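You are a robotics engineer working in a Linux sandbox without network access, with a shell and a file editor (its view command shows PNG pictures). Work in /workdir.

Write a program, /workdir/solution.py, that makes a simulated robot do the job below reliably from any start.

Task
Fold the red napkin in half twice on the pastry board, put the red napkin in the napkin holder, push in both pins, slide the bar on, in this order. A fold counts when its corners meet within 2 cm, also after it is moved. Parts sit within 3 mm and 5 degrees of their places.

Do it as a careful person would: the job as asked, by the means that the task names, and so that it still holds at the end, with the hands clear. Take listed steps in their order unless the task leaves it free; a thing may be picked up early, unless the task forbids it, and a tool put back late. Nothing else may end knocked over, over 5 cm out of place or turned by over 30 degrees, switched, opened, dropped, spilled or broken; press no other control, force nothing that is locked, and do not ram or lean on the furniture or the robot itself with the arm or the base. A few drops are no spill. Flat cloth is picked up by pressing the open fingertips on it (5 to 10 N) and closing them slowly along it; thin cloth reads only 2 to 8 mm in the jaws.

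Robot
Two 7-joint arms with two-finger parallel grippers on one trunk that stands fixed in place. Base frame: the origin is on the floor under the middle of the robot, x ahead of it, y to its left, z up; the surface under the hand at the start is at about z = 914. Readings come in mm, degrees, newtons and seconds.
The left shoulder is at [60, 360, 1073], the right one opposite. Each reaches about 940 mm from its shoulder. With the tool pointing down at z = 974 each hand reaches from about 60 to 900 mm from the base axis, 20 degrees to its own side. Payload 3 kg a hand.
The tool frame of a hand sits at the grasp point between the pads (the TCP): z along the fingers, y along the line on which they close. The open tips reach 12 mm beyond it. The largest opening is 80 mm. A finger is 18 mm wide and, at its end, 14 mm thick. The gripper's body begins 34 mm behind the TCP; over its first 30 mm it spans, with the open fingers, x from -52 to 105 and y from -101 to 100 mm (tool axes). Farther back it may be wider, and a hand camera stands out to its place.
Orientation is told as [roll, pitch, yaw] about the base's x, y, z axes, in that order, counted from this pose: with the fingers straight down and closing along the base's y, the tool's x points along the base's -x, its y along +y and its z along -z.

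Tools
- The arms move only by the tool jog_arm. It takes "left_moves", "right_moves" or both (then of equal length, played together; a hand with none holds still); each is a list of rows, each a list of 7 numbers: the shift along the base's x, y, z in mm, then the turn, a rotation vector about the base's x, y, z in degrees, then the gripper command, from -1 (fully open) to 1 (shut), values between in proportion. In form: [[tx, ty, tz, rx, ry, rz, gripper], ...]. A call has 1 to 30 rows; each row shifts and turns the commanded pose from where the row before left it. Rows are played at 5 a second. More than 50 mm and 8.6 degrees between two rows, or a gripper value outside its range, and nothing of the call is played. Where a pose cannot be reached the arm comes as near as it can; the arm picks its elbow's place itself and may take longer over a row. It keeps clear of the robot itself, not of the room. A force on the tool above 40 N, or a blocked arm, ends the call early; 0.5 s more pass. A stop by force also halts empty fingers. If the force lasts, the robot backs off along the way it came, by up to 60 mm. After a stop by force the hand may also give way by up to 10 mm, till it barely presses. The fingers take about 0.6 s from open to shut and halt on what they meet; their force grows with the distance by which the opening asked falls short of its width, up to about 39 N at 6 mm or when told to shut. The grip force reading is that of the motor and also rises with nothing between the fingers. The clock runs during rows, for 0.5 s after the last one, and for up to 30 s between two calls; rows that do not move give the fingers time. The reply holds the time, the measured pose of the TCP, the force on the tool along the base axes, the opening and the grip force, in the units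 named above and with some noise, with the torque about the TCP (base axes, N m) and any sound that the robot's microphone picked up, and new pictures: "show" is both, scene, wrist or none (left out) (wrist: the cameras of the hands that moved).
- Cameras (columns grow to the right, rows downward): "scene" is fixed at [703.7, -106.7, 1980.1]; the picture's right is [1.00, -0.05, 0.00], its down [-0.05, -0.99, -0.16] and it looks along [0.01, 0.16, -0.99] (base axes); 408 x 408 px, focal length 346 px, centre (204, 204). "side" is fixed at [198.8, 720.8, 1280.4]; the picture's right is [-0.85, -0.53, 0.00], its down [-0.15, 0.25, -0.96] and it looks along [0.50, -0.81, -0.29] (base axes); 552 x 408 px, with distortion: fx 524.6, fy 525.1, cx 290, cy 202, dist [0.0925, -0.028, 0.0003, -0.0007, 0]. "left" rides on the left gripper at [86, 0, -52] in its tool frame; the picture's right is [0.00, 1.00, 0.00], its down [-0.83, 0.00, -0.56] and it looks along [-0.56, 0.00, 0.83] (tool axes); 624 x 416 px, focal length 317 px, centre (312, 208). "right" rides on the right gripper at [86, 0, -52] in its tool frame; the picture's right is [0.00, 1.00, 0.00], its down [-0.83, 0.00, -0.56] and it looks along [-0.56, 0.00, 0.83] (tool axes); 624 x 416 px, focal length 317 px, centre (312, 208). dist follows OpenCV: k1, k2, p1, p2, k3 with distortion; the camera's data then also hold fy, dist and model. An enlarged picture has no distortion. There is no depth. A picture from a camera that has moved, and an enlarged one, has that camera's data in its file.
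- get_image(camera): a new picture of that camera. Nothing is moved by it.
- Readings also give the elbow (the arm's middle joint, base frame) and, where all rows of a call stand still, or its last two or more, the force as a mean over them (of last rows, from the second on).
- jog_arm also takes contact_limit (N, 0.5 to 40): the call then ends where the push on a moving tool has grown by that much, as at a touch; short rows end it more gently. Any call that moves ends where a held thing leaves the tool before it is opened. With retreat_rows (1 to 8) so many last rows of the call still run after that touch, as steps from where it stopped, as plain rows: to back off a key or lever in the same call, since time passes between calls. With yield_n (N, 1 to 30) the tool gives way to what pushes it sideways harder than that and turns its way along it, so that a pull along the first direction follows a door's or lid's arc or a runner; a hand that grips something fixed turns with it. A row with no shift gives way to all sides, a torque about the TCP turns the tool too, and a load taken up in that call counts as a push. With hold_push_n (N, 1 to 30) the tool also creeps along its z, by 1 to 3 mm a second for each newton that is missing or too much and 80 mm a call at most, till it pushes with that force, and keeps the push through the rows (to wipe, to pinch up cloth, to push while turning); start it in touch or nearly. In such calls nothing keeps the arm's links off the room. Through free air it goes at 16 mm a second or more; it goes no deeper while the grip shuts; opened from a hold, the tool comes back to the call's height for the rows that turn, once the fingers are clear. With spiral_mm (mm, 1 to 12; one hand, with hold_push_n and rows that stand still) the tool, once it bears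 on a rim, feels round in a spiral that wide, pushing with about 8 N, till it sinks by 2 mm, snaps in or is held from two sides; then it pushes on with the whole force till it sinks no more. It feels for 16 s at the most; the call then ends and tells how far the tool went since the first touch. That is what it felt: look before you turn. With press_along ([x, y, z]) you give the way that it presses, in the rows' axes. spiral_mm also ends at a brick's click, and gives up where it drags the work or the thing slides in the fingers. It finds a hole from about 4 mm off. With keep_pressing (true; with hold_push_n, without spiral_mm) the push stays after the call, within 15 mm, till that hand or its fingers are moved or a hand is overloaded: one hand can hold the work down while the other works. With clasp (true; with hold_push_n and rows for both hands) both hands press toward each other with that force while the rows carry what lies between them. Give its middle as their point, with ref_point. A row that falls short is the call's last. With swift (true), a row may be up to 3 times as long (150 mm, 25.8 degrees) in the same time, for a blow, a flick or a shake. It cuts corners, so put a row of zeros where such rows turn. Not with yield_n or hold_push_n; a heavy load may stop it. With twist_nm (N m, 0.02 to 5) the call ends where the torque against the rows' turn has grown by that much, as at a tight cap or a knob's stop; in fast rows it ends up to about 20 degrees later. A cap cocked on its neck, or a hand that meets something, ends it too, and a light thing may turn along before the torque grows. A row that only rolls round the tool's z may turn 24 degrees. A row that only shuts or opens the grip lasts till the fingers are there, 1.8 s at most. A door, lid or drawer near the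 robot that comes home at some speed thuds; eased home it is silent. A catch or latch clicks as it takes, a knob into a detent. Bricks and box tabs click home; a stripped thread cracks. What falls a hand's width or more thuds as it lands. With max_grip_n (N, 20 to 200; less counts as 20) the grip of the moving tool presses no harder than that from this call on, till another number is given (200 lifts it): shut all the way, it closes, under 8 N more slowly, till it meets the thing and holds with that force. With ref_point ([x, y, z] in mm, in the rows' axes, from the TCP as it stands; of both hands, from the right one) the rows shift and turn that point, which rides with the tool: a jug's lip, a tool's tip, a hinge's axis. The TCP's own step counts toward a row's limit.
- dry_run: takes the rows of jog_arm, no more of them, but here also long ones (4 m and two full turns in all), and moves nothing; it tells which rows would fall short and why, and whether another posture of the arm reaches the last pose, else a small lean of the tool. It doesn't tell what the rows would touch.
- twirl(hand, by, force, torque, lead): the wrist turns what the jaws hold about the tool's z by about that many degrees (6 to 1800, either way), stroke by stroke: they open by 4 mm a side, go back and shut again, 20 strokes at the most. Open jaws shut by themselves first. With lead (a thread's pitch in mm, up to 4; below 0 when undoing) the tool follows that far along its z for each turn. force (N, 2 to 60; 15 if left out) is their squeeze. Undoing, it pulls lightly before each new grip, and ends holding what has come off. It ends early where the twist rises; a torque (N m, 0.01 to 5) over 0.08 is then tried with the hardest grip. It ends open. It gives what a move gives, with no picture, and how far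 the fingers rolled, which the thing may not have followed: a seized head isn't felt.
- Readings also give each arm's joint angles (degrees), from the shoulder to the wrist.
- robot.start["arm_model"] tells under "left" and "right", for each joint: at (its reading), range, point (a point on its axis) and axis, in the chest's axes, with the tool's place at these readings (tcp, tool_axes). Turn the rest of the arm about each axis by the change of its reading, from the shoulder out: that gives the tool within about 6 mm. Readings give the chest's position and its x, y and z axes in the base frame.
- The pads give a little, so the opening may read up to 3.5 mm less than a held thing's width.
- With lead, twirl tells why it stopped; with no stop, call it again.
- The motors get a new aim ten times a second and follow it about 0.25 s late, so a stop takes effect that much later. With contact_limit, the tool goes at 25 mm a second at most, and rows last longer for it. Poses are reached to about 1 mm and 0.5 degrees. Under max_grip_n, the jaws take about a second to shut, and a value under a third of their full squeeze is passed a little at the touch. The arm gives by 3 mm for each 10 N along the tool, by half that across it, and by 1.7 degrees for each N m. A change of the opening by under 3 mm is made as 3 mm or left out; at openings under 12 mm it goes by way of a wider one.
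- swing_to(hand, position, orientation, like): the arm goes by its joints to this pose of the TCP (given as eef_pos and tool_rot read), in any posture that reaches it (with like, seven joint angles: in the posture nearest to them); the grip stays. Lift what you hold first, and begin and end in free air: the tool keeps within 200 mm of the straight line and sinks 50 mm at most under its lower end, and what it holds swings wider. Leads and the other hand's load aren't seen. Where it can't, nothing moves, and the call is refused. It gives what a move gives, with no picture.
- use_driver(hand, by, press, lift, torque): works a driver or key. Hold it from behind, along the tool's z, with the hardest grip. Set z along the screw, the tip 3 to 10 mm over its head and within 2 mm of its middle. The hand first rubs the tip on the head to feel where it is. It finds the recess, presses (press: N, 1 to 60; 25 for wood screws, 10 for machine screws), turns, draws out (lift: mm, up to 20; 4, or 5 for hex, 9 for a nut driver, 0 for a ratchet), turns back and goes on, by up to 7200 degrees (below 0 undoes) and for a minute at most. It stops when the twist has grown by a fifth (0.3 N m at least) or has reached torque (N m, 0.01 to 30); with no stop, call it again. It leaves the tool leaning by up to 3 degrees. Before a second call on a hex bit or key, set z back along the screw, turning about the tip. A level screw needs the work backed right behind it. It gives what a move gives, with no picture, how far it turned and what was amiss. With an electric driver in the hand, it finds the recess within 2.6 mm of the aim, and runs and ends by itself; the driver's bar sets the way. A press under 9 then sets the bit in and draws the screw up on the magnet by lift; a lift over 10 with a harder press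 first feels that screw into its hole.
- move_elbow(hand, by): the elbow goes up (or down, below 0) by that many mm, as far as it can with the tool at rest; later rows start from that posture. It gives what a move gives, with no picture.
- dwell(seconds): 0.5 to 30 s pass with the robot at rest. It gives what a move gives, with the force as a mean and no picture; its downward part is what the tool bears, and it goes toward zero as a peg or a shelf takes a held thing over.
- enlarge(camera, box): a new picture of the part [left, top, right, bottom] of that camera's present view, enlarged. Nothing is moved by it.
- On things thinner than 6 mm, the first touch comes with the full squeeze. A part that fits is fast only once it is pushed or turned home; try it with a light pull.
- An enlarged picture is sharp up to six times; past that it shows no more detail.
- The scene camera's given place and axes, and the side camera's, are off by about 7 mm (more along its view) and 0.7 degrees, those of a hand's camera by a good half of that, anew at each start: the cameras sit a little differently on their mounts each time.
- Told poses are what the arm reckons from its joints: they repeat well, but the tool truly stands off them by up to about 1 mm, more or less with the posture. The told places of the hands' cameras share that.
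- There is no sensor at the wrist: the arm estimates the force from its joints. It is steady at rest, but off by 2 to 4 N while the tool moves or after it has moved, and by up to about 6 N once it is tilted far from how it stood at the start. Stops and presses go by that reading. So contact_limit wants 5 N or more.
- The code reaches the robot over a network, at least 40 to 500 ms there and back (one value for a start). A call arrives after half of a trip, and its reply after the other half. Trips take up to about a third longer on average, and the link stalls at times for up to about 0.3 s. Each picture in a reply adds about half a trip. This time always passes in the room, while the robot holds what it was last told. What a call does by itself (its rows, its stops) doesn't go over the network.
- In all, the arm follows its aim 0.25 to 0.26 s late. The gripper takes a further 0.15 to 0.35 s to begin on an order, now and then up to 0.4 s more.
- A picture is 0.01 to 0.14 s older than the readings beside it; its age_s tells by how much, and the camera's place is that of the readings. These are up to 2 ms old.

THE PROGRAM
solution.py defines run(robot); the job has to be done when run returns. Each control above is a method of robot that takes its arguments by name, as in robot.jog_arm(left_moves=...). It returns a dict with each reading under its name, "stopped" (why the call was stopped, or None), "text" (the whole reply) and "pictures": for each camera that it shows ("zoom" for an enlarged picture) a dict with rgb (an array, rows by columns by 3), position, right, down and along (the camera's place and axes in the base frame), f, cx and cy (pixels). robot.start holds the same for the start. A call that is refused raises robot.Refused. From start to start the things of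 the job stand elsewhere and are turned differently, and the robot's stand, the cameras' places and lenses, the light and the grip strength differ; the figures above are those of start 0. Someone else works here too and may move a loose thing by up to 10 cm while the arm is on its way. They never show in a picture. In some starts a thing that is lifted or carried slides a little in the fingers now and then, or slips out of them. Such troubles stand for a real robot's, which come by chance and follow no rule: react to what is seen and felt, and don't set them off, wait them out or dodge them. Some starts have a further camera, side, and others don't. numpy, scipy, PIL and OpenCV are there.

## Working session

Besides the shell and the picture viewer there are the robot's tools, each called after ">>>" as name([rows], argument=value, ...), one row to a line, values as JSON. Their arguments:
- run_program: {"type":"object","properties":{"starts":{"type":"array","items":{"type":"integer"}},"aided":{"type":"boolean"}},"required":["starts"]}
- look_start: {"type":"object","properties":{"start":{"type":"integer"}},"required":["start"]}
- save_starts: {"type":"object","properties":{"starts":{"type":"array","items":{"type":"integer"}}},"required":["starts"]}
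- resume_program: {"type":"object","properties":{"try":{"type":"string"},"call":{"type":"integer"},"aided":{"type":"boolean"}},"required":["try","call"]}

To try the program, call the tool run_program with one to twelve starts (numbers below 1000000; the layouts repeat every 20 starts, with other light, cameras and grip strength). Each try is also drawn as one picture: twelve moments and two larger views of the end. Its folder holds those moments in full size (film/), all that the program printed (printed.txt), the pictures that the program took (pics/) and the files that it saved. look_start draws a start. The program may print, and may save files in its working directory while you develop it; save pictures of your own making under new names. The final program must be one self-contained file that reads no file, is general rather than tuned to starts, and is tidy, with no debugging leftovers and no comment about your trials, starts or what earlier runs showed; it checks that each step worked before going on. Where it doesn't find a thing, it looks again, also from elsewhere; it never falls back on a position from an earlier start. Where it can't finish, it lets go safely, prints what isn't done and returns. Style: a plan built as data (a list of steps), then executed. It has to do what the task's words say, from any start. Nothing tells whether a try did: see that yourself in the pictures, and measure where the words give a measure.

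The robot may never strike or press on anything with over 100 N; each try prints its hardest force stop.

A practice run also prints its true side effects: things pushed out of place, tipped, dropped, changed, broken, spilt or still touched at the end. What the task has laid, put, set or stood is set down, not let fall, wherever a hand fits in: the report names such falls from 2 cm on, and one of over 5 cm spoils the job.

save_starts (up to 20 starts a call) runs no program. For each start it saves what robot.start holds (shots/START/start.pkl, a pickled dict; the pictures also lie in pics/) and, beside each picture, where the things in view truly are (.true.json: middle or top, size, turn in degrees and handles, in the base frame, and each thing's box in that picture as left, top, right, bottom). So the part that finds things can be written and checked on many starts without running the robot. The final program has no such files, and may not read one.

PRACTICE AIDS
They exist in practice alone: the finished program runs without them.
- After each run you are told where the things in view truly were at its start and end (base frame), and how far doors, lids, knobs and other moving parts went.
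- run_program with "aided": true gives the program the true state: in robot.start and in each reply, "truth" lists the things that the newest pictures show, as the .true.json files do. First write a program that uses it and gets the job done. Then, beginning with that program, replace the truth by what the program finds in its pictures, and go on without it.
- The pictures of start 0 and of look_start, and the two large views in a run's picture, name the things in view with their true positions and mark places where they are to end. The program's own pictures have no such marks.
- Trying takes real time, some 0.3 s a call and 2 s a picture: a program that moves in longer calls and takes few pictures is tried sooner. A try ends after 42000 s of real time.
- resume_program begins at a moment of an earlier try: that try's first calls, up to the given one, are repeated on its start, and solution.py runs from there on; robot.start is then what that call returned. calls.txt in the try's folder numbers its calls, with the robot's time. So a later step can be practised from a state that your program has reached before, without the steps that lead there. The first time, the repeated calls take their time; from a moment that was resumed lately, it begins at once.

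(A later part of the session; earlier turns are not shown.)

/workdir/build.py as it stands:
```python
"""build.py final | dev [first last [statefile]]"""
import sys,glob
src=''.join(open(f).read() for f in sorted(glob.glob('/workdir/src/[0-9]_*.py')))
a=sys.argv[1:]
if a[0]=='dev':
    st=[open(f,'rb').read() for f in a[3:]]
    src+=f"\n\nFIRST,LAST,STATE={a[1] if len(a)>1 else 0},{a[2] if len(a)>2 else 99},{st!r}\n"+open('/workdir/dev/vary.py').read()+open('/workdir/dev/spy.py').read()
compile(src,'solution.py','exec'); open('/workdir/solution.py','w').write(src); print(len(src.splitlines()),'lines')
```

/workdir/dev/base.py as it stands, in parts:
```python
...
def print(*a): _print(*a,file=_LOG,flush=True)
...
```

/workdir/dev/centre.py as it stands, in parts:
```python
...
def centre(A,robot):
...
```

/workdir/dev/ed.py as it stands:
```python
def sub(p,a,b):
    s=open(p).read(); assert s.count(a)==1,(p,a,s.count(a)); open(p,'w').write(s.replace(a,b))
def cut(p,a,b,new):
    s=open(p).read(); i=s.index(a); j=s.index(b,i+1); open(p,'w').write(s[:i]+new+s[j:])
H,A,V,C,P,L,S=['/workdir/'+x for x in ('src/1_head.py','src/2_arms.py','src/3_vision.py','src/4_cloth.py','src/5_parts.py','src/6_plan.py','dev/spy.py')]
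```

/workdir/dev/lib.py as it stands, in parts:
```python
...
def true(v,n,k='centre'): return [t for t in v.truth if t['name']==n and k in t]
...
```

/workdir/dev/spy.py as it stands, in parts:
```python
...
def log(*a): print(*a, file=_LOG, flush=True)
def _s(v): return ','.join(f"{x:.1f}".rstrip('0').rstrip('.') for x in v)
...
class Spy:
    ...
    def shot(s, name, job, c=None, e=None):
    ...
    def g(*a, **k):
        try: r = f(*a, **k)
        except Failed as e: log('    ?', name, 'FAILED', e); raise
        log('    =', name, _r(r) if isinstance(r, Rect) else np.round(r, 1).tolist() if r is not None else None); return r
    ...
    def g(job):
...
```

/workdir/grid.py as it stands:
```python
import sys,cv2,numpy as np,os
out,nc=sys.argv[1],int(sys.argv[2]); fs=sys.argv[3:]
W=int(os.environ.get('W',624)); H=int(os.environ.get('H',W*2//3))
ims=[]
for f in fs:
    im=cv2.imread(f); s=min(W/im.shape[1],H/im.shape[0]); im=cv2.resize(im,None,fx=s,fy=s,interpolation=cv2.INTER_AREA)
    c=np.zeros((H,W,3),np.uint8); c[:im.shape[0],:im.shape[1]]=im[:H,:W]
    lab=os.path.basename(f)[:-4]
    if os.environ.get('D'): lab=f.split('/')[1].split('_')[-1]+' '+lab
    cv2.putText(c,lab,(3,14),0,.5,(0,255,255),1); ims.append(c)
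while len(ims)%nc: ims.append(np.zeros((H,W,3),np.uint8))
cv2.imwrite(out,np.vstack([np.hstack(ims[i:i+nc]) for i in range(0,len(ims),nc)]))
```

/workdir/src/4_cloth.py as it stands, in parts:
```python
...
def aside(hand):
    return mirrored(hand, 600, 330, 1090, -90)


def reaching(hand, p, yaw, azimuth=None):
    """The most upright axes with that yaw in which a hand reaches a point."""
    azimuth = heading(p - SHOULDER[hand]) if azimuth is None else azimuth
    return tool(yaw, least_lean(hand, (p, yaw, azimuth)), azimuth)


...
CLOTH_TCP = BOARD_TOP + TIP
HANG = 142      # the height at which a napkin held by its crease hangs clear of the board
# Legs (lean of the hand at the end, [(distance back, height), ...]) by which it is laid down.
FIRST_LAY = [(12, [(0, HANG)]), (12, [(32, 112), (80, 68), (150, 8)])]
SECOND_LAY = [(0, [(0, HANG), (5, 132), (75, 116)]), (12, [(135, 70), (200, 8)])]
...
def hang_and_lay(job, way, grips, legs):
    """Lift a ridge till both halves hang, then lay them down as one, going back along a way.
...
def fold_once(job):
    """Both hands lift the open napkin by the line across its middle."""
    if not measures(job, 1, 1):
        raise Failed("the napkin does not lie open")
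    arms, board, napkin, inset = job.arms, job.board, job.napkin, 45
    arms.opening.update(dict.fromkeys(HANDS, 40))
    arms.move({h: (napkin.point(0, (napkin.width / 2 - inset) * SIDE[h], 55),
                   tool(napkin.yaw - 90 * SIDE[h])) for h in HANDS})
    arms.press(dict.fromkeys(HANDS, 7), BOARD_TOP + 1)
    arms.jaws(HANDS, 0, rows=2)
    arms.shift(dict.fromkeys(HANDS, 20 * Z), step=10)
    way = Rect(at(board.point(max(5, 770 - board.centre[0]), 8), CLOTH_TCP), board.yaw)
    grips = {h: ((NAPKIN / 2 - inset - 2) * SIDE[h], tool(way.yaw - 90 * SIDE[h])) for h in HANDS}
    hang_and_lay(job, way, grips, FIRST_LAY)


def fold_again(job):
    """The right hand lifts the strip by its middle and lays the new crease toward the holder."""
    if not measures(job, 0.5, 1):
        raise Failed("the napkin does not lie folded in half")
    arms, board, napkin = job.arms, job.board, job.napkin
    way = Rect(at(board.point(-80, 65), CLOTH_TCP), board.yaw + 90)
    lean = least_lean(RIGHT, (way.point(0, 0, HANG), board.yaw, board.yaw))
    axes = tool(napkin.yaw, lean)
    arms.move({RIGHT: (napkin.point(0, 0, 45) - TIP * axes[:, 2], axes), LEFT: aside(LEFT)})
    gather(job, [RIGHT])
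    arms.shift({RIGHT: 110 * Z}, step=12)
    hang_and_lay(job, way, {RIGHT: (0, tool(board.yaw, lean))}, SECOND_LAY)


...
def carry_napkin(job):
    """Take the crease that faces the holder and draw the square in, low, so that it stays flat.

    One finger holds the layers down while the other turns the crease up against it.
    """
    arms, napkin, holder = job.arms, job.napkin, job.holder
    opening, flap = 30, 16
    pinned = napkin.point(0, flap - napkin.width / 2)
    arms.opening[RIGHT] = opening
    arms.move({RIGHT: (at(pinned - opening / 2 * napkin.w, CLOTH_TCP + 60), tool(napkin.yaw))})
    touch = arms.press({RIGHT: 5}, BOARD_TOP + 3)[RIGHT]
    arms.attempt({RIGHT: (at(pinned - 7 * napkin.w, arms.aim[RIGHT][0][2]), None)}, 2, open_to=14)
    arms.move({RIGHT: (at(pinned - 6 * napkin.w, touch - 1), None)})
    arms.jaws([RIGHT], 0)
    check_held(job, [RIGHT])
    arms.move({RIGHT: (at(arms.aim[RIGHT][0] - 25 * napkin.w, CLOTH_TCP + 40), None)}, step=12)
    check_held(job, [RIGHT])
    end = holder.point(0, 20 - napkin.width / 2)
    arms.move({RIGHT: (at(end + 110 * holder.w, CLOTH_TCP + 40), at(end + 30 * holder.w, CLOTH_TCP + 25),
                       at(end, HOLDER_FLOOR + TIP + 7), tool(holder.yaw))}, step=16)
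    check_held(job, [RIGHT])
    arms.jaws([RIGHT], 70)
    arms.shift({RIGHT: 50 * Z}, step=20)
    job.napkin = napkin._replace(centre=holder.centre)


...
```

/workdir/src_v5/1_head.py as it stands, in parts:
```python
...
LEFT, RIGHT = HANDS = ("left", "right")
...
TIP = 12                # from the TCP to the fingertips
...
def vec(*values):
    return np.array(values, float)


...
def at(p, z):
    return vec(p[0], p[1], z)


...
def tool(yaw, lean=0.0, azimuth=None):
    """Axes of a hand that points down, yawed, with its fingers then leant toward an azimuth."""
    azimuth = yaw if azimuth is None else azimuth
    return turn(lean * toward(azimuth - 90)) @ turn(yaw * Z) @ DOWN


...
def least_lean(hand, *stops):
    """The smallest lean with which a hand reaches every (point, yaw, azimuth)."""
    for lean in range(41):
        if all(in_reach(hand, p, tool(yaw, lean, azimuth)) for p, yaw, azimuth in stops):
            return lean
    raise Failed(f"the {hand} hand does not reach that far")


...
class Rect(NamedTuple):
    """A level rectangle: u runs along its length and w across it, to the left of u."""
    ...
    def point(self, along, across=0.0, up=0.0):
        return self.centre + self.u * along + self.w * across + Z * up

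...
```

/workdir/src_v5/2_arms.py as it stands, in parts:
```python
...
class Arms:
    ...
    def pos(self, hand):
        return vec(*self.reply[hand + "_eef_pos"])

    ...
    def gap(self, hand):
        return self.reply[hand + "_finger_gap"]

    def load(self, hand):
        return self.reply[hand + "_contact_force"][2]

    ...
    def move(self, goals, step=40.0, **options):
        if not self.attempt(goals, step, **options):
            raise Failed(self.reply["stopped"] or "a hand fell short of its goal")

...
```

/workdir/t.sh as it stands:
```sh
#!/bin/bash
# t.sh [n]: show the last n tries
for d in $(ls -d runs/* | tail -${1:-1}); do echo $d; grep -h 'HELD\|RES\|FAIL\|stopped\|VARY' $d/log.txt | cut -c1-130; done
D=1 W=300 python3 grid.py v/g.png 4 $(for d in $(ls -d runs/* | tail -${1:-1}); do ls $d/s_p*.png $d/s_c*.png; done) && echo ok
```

View /workdir/v/g.png

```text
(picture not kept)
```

```bash
cd /workdir && sed -n '/ACT fold_again/,/RES/p' runs/034_start20/log.txt | head -22 | cut -c1-150; sed -n '/ACT measures/,/RES/p' runs/034_start26/log.txt | head -36 | grep -v view | cut -c1-170; D=1 W=300 python3 grid.py v/g.png 4 runs/034_start20/s_fold_once.png runs/034_start20/s_p*.png runs/034_start26/s_fold_once.png runs/034_start26/v01[78]*.png runs/034_start20/v029*.png && echo ok
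```

```text
ACT fold_again
  #32 t=49.8/7 | l 599.8,331.3,1090.8 r0,0,-90 F1.8,-1.3,-0.7 g80.1 | r 725.9,22.6,985.3 r-0,-13,1 F-1,0,1.2 g80.1  
  #33 t=50.9/3 | r 726.2,21.6,946 r-0,-13,1 F-3.4,-0.8,1.1 g80.1  
  #34 t=52.2/6 | r 726.4,22.1,942.3 r0,-13,1 F-4.1,-1.6,8.8 g80.1  
  #35 t=58.9/80 | r 726.6,21.9,942.3 r0,-13,1 F-2.1,-0.9,9 g27.4  
  #36 t=60.2/26 | r 726.1,21.4,950 r0,-13,1 F-0.8,0.3,0.5 g27.0  
  #37 t=61.5/21 | r 725.9,21.6,950.2 r0,-13,1 F-0.8,0.4,1.1 g7.3  
  #38 t=64.2/59 | r 725.3,22,1060.2 r0,-13,1 F-1.3,0.4,-0.1 g7.3  
      T red napkin 787,92,928 794,22,927 794,25,928 795,73,927 top 1064.0 open 0.18
HELD f 7.3 03 -8,19,1 12 0,-3,-1 32 1,48,-1
  #40 t=68.0/31 | r 730.3,3.3,1054 r0,-13,1 F-2,0.7,0.4 g7.3  
      T red napkin 789,91,927 783,54,927 786,38,927 801,66,927 top 1059.0 open 0.17
HELD f 7.3 03 -12,25,0 12 -3,16,0 32 15,28,0
  #42 t=72.0/45 | r 732.3,-121,948.5 r12,-13,-2 F-2.9,1.2,5.4 g7.5  
      T red napkin 782,42,928 776,14,926 783,0,927 796,17,928 top 956.0 open 0.27
HELD f 7.5 03 -14,25,0 12 -7,14,-1 32 13,17,1
  #44 t=75.5/27 | r 732.4,-120.5,949.7 r13,-13,-2 F-1.9,0.1,1.1 g49.6  
  #45 t=77.0/3 | r 731.4,-133.7,995.7 r13,-13,-2 F-1.3,1.1,-0.7 g49.6  
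      T red napkin 782,42,928 776,14,927 783,0,927 797,18,928 top 954.0 open 0.28
RES fold_again spread 42 -1,42,1 -7,14,0 0,0,0 14,18,1
ACT fold_again
FAIL fold_again Failed('the napkin does not lie folded in half') 
ACT measures
  #13 t=15.6/12 | l 699.9,130.4,1130.2 r-0,0,-90 F-0.5,1.8,-0.1 g80.1 | r 699.4,-130.2,1130.4 r0,0,90 F-0.7,-1.6,0.4 g80.1  
  #16 t=17.8/5 | l 739.6,170.8,1230.2 r-0,-0,-90 F-1.4,1.9,0.5 g80.1 | r 739.9,-169.7,1231 r-0,0,90 F-1.4,-1.5,-1.2 g80.1  
    = find_board [808.6,-37.5 yaw -0.2 350x350]
    = napkin_rect [728.2,-9.3 yaw 0.1 289x283]
GOAL measures False [728.2,-9.3 yaw 0.1 289x283]
ACT fold_once
  #19 t=20.5/7 | l 727.7,87.2,984.1 r-0,0,-90 F-0.8,3,-0.6 g40.0 | r 727,-105.9,984.2 r-0,0,90 F0.1,-2.8,1.2 g40.0  
  #20 t=21.5/4 | l 728.1,88,944.3 r-0,0,-90 F0,0.5,0.6 g40.0 | r 727.7,-106.1,944 r0,0,90 F-1.4,-0.7,0 g40.0  
  #21 t=22.7/8 | l 728,87.8,939.2 r0,-0,-90 F-0.3,1.7,4.4 g39.8 | r 728.1,-105.4,939.8 r-0,0,90 F-1.3,-2,5 g40.0  
  #22 t=23.5/6 | l 728.1,87.8,939.2 r0,-0,-90 F-0.6,2.2,6.4 g39.8 | r 728.1,-105.4,939.7 r-0,0,90 F-1.9,-2.5,6.9 g40.0  
  #23 t=29.3/85 | l 728,87.4,939.1 r0,-0,-90 F-0.9,2,7.9 g1.8 | r 728,-105.3,939.7 r-0,0,90 F-1.9,-0.8,5.5 g2.2  
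  #24 t=30.5/13 | l 727.9,87.3,954.6 r0,0,-90 F-0.1,2,-2.5 g1.8 | r 727.7,-105.9,955 r-0,0,90 F-1.3,-0.9,-1 g2.2  
  #25 t=33.7/27 | l 813.7,73,1079.4 r12,0,-90 F-0.6,-0.6,-2.5 g1.8 | r 812.5,-131.5,1080.3 r-12,0,90 F-3.4,-1.5,-1 g2.2  
  #26 t=37.9/34 | l 664.1,72.6,946 r12,0,-90 F-0.7,0.8,-1.1 g1.8 | r 662.8,-131.8,947.2 r-12,0,90 F2.3,-2,0.9 g2.2  
  #27 t=39.5/10 | l 664.2,72.9,946 r12,0,-90 F-1.2,0.9,-1.2 g49.5 | r 662.8,-131.9,946.4 r-12,0,90 F1.8,-2.7,1.3 g49.9  
  #28 t=40.9/5 | l 652,73.2,995.5 r12,0,-90 F0,1.1,-0.3 g49.5 | r 650.7,-131.8,996.5 r-12,0,90 F0.3,-0.6,-2 g49.9  
      T red napkin 733,133,927 798,-157,927 798,-174,927 797,124,927 top 947.0 open 0.51
RES fold_once 03 -64,9,0 12 0,17,0
ACT measures
  #30 t=42.4/2 | l 699.2,130.3,1129.7 r0,-0,-90 F-1.2,0.1,-0.3 g79.4 | r 699.1,-130.7,1131.2 r0,-0,90 F-0.8,0.1,-1.3 g79.9  
    = find_board [808,-37 yaw 0.0 350x350]
    = napkin_rect [725.4,-24.8 yaw -1.1 145x296]
GOAL measures True [725.4,-24.8 yaw -1.1 145x296]
STEP fold the napkin in half again call 32
ACT measures
GOAL measures False [725.4,-24.8 yaw -1.1 145x296]
ACT fold_again
  #33 t=46.4/6 | l 600.5,330.7,1089.8 r-0,0,-90 F-1.4,-0.1,-1.3 g79.4 | r 723.4,-25.8,985.3 r0,-5,-1 F0,-2.3,0.8 g79.9  [ WARN:0@0.074] global loadsave.cpp:275 findDecoder imread_('runs/034_start20/v029*.png'): can't open/read file: check file path/integrity
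Traceback (most recent call last):
  File "/workdir/grid.py", line 6, in <module>
    im=cv2.imread(f); s=min(W/im.shape[1],H/im.shape[0]); im=cv2.resize(im,None,fx=s,fy=s,interpolation=cv2.INTER_AREA)
                              ^^^^^^^^
AttributeError: 'NoneType' object has no attribute 'shape'
```

```bash
cd /workdir && D=1 W=330 python3 grid.py v/g.png 4 runs/034_start20/s_fold_once.png runs/034_start20/s_p*.png runs/034_start26/s_fold_once.png runs/034_start26/v01[45]*.png runs/034_start20/v031*.png && echo ok; grep -h "HELD f" runs/034*/log.txt | awk 'NR%3==1' | cut -c1-60; for d in runs/034*; do grep -A3 'ACT fold_again' $d/log.txt | sed -n 4p | cut -c1-90; done
```

```text
ok
HELD f 7.3 03 -8,19,1 12 0,-3,-1 32 1,48,-1
HELD f 2.6 03 -4,4,-1 12 -2,15,0 32 -2,55,1
HELD f 2.4 03 -2,2,-1 12 -2,15,0 32 -1,55,1
HELD f 2.4 03 -53,21,0 12 -10,19,0 32 -3,36,0
HELD f 2.6 03 -6,-2,0 12 -3,11,0 32 4,57,0
HELD f 2.4 03 -1,1,-1 12 -2,1,0 32 0,42,1
HELD f 2.6 03 -3,4,-1 12 -3,14,0 32 1,53,1
HELD f 2.6 03 -3,1,-1 12 -2,24,0 32 -3,75,1
HELD f 3.1 03 -4,1,-1 12 -1,23,0 32 1,68,1
HELD f 2.6 03 -1,3,-1 12 -5,8,0 32 -5,43,1
HELD f 2.9 03 -3,1,-1 12 0,14,0 32 4,63,1
HELD f 2.7 03 -3,1,-1 12 -2,23,0 32 -1,70,1
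  #34 t=52.2/6 | r 726.4,22.1,942.3 r0,-13,1 F-4.1,-1.6,8.8 g80.1  
  #32 t=48.9/8 | r 721.5,-25.1,940.2 r0,-3,3 F-1.7,-1.1,10.3 g79.6  
  #34 t=49.0/7 | r 683.2,25.5,939.9 r0,0,1 F-2.4,-0.7,9.2 g79.6  
  #35 t=48.6/8 | r 723.5,-25.1,940.7 r0,-5,-1 F-3.1,-1.2,10.3 g79.9  
  #32 t=52.4/8 | r 699.9,-10,940.1 r0,-2,-4 F-0.3,-0.6,5.6 g80.0  
  #31 t=45.0/8 | r 684,19.6,940.1 r0,0,-1 F-0.8,2.3,4.6 g80.1  
  #32 t=56.5/7 | r 681.3,30.9,939.8 r0,0,2 F-1.6,-1.8,6.7 g80.0  
  #31 t=47.0/8 | r 681.6,-15,939.9 r0,-0,4 F-2.6,-0.8,7 g79.9  
  #31 t=51.5/8 | r 733.4,-24,941.6 r0,-7,2 F-2.5,-1.4,7.4 g79.9  
  #33 t=47.6/8 | r 683.5,25.7,939.9 r0,-1,0 F-0.8,-1.4,8.4 g80.1  
  #32 t=52.5/6 | r 683.5,25.5,939.4 r0,-0,-1 F-0.1,-1.2,7.3 g79.7  
  #32 t=50.8/7 | r 683.1,22.2,939.4 r0,-2,2 F-0.8,-0.7,6.9 g79.7  
```

View /workdir/v/g.png

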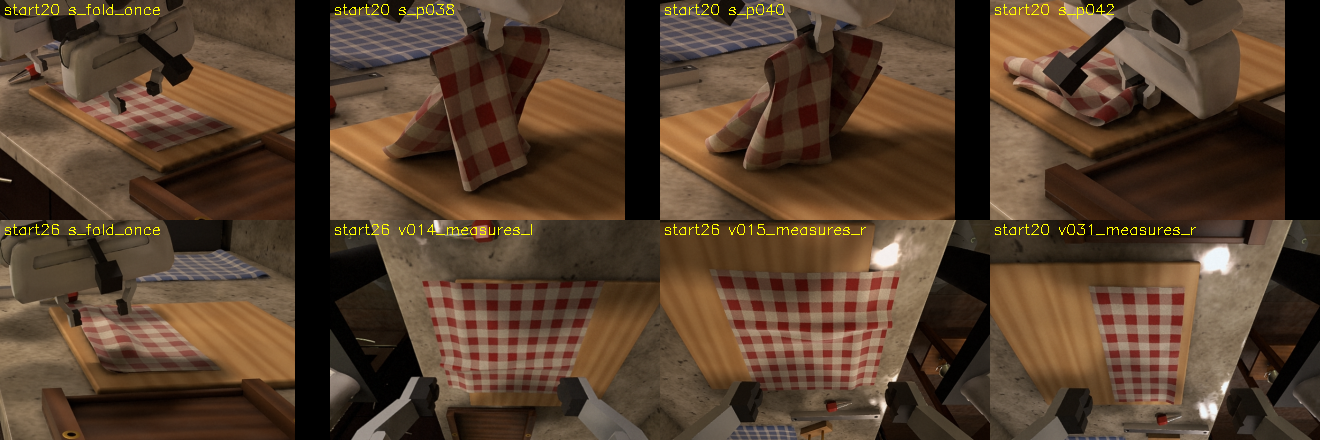

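```bash
cd /workdir && python3 - <<'E'
import glob,re
for r in range(27,35):
    o=[]
    for d in sorted(glob.glob(f'runs/0{r}*')):
        s=open(d+'/log.txt').read()
        if 'ACT fold_again' not in s: continue
        s=s.split('ACT fold_again')[1].split('RES')[0]
        m=[x for x in re.findall(r'\| r \S+ r(\S+) F\S+ g([\d.]+)',s) if float(x[1])<14]
        if m: o.append(f"{d[-2:]}:{m[0][0].split(',')[1]}/{m[0][1]}")
    print(r,' '.join(o))
exec(open('src/1_head.py').read())
B=[(809,14),(807,-32),(792,6),(743,17),(716,43),(730,24),(807,-38),(784,-22),(794,11),(714,13),(730,17),(736,26),(786,19),(763,-20),(817,-31),(754,20),(787,7),(742,14),(775,18),(768,18)]
for dx,dy in[(-80,65),(-90,65),(-90,50),(-90,40)]:
    print(dx,dy,[least_lean(RIGHT,(vec(x+dx,y+dy,1080),0,0)) for x,y in B])
print([least_lean(RIGHT,(vec(x-82,y+8,940),0,0),(vec(x-82,y+8,1060),0,0)) for x,y in B])
E
python3 - <<'E'
import json,glob,numpy as np
for k in range(20):
    T=json.load(open(glob.glob(f'/workdir/shots/{k}/pics/*scene*.true.json')[0]))
    T=T if isinstance(T,list) else T.get('things',T)
    n=[t for t in T if t['name']=='red napkin'][0]; b=[t for t in T if t['name']=='pastry board' and 'top' in t][0]
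    print(k,(np.array(n['centre'])-b['top'])[:2],n['top_z'],n['lies_open'],end=' | ')
E
```

```text
27 
28 
29 
30 
31 
32 20:0/2.6 21:-0/2.8 23:0/2.4 26:0/2.4 27:-0/2.6 29:0/2.4 31:0/2.9 33:0/2.6 34:0/2.5 35:-0/2.6 37:-0/2.4 39:-0/2.7
33 20:0/2.7 21:0/2.8 23:0/2.4 26:-0/3.1 27:0/2.4 29:-0/2.8 31:-0/2.6 33:0/2.6 34:0/3.1 35:-0/2.6 37:0/2.9 39:-0/2.6
34 20:-13/7.3 21:-3/2.6 23:0/2.4 26:-5/2.4 27:-2/2.6 29:0/2.4 31:0/2.6 33:-0/2.6 34:-7/3.1 35:-1/2.6 37:-0/2.9 39:-2/2.7
-80 65 [13, 5, 8, 0, 0, 0, 4, 1, 9, 0, 0, 0, 8, 0, 8, 1, 7, 0, 5, 4]
-90 65 [11, 3, 5, 0, 0, 0, 2, 0, 6, 0, 0, 0, 6, 0, 5, 0, 4, 0, 3, 1]
-90 50 [8, 1, 3, 0, 0, 0, 0, 0, 4, 0, 0, 0, 3, 0, 3, 0, 2, 0, 0, 0]
-90 40 [6, 0, 1, 0, 0, 0, 0, 0, 2, 0, 0, 0, 2, 0, 2, 0, 0, 0, 0, 0]
[2, 0, 0, 0, 0, 0, 0, 0, 0, 0, 0, 0, 0, 0, 0, 0, 0, 0, 0, 0]
0 [-54.   3.] 943.0 0.97 | 1 [-90. -17.] 940.0 0.97 | 2 [-42.  29.] 943.0 0.97 | 3 [14.  9.] 943.0 0.98 | 4 [ -2. -35.] 943.0 0.98 | 5 [-8.  5.] 943.0 0.96 | 6 [-83.  29.] 941.0 0.97 | 7 [-32.  -9.] 943.0 0.98 | 8 [-37.  -5.] 943.0 0.98 | 9 [32. -4.] 943.0 0.98 | 10 [-3. 25.] 943.0 0.98 | 11 [ -8. -17.] 943.0 0.98 | 12 [-55.  21.] 943.0 0.97 | 13 [-19.   8.] 943.0 0.99 | 14 [-70.  15.] 942.0 0.96 | 15 [-23. -17.] 943.0 0.97 | 16 [-42.   3.] 943.0 0.97 | 17 [16. 28.] 941.0 0.98 | 18 [-33.  16.] 943.0 0.98 | 19 [-31. -18.] 943.0 0.98 | 
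```

```bash
cd /workdir && python3 - <<'E'
exec(open('dev/ed.py').read())
sub(C,'''    way = Rect(at(board.point(-80, 65), CLOTH_TCP), board.yaw + 90)
    lean = least_lean(RIGHT, (way.point(0, 0, HANG), board.yaw, board.yaw))
    axes = tool(napkin.yaw, lean)
    arms.move({RIGHT: (napkin.point(0, 0, 45) - TIP * axes[:, 2], axes), LEFT: aside(LEFT)})
''','''    way = Rect(at(board.point(-84, 65), CLOTH_TCP), board.yaw + 90)
    axes = reaching(RIGHT, napkin.point(0, 0, 135), napkin.yaw, napkin.yaw)
    arms.move({RIGHT: (napkin.point(0, 0, 45), axes), LEFT: aside(LEFT)})
''')
sub(C,'''    hang_and_lay(job, way, {RIGHT: (0, tool(board.yaw, lean))}, SECOND_LAY)''','''    axes = reaching(RIGHT, way.point(0, 0, HANG), board.yaw, board.yaw)
    hang_and_lay(job, way, {RIGHT: (0, axes)}, SECOND_LAY)''')
sub(C,'FIRST_LAY = [(12, [(0, HANG)]), (12, [(32, 112), (80, 68), (150, 8)])]','FIRST_LAY = [(12, [(0, HANG)]), (4, [(4, 132), (58, 116)]), (12, [(100, 72), (156, 8)])]')
E
cat > dev/vary.py <<'E'
SHOTS=['fold_once','fold_again','carry_napkin','centre_napkin']
PROBE=[]
TRACE=['find_board','napkin_rect','find_holder','find_checks']
def VARY(key): pass
_held=check_held
def check_held(job,hands):
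    p=np.mean([job.arms.pos(h) for h in hands],0); job.robot.shot(f'p{job.robot.n:03d}',job,at(p,(p[2]+930)/2),70*len(hands))
    O=np.array(job.robot.nap['own_corners']); log('HELD',job.robot.tag[0],[job.arms.gap(h) for h in hands],'03',_s(O[0]-O[3]),'12',_s(O[1]-O[2]),'32',_s(O[3]-O[2]),'z',_s(O[:,2]-926))
    _held(job,hands)
E
cp dev/vary.py dev/vary1.py; echo "TEST=[Step('f',[fold_once])]
def measures(*a,**k): return True" >> dev/vary.py
sed -i 's#ls $d/s_p\*.png $d/s_c\*.png#ls $d/s_p*.png; ls $d/s_[cf]*.png#' t.sh
python3 build.py dev 0 9 runs/034_start26/state_18.pkl
```

```text
1343 lines
```

>>> resume_program(try="034_start26", call=18, aided=true)

```text
start 26: the program ran to its end; ended at 45 s after 18 calls; force stops 0; side effects: none; picture: runs/038_start26/film.png
truly, at the start (base frame, mm): red napkin middle [724.0, -9.0, 926.0], its own corners [[575.0, 132.0, 915.0], [579.0, -149.0, 915.0], [873.0, -154.0, 927.0], [870.0, 140.0, 927.0]], 97% lying open; pastry board top [807.0, -38.0, 926.0], turned -90.0 degrees; napkin holder top [690.0, -350.0, 922.0], turned 0.0 degrees; weight bar middle [669.0, 257.0, 923.0], turned 4.0 degrees; brass pin middle [705.0, 327.0, 946.0], turned -57.0 degrees; brass pin middle [747.0, 354.0, 946.0], turned -57.0 degrees; bottle stopper middle [661.0, 203.0, 924.0], turned -174.0 degrees; napkin holder middle [690.0, -350.0, 927.0], turned 0.0 degrees; pin block middle [726.0, 341.0, 924.0], turned 33.0 degrees; pastry board middle [807.0, -38.0, 920.0], turned -90.0 degrees; cutlery drawer middle [736.0, -305.0, 786.0], slid to 0.0 (shut 0.0, open 380.0)
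truly, at the end (base frame, mm): red napkin middle [720.0, -24.0, 928.0], its own corners [[780.0, 129.0, 927.0], [790.0, -168.0, 927.0], [791.0, -174.0, 927.0], [792.0, 123.0, 927.0]], 51% lying open; pastry board top [807.0, -38.0, 926.0], turned -90.0 degrees; napkin holder top [690.0, -350.0, 922.0], turned 0.0 degrees; weight bar middle [669.0, 257.0, 923.0], turned 4.0 degrees; brass pin middle [705.0, 327.0, 946.0], turned -57.0 degrees; brass pin middle [747.0, 354.0, 946.0], turned -57.0 degrees; bottle stopper middle [661.0, 203.0, 924.0], turned -174.0 degrees; pastry board middle [807.0, -38.0, 920.0], turned -90.0 degrees; towel drawer middle [737.0, 122.0, 787.0], slid to 0.0 (shut 0.0, open 380.0); napkin holder middle [690.0, -350.0, 927.0], turned 0.0 degrees; cutlery drawer middle [736.0, -305.0, 786.0], slid to 0.0 (shut 0.0, open 380.0); pin block middle [726.0, 341.0, 924.0], turned 33.0 degrees
truly, parts that move: cutlery drawer slides from 0 (shut) to 380 (open) mm: 0 at the start, 0 to 0 on the way, 0 at the end; towel drawer slides from 0 (shut) to 380 (open) mm: 0 at the start, 0 to 0 on the way, 0 at the end; wrap drawer slides from 0 (shut) to 380 (open) mm: 0 at the start, 0 to 0 on the way, 0 at the end
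Done.
```

```bash
cd /workdir && ./t.sh 1
```

```text
runs/038_start26
HELD f [1.8, 1.8] 03 -254,2,-12 12 -255,4,-12 32 -2,298,0 z -11,-11,1,1
HELD f [1.8, 1.8] 03 -11,3,1 12 -17,7,-2 32 -7,293,2 z 10,5,7,9
HELD f [1.8, 1.8] 03 -24,6,0 12 -3,6,0 32 3,296,0 z 1,1,1,1
HELD f [1.8, 1.8] 03 -12,6,0 12 -1,5,0 32 -2,296,0 z 1,1,1,1
RES fold_once 03 -12,6,0 12 -1,6,0
ok
```

View /workdir/v/g.png

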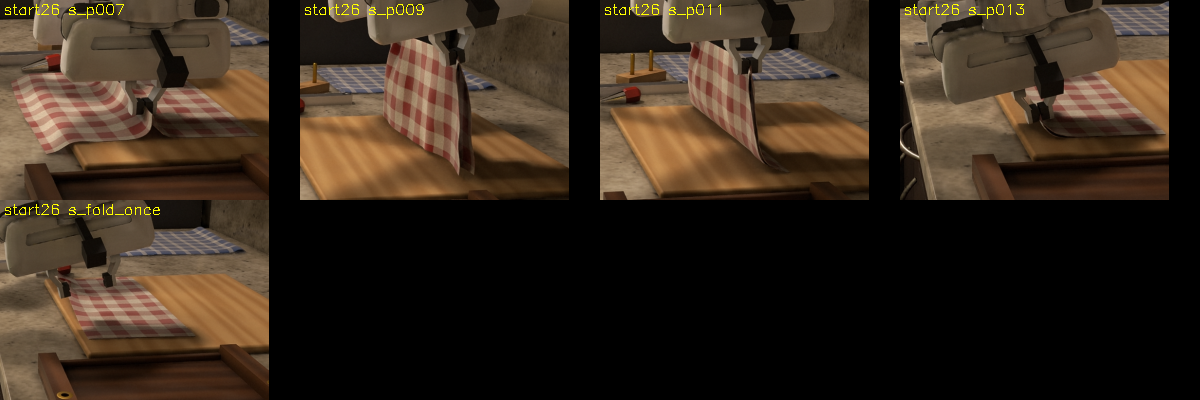

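```bash
cd /workdir && python3 - <<'E'
exec(open('dev/ed.py').read())
sub(C,'(4, [(4, 132), (58, 116)]), (12, [(100, 72), (156, 8)])]','(4, [(4, 132), (66, 116)]), (12, [(118, 72), (175, 8)])]')
sub(C,'board.point(max(5, 770 - board.centre[0]), 8)','board.point(np.clip(805 - board.centre[0], 5, 60), 8)')
sub(C,'holder.point(0, 20 - napkin.width / 2)','holder.point(0, 10 - napkin.width / 2)')
E
cp dev/vary1.py dev/vary.py; python3 build.py dev 0 5; rm -rf src_v6; cp -r src src_v6
```

```text
1341 lines
```

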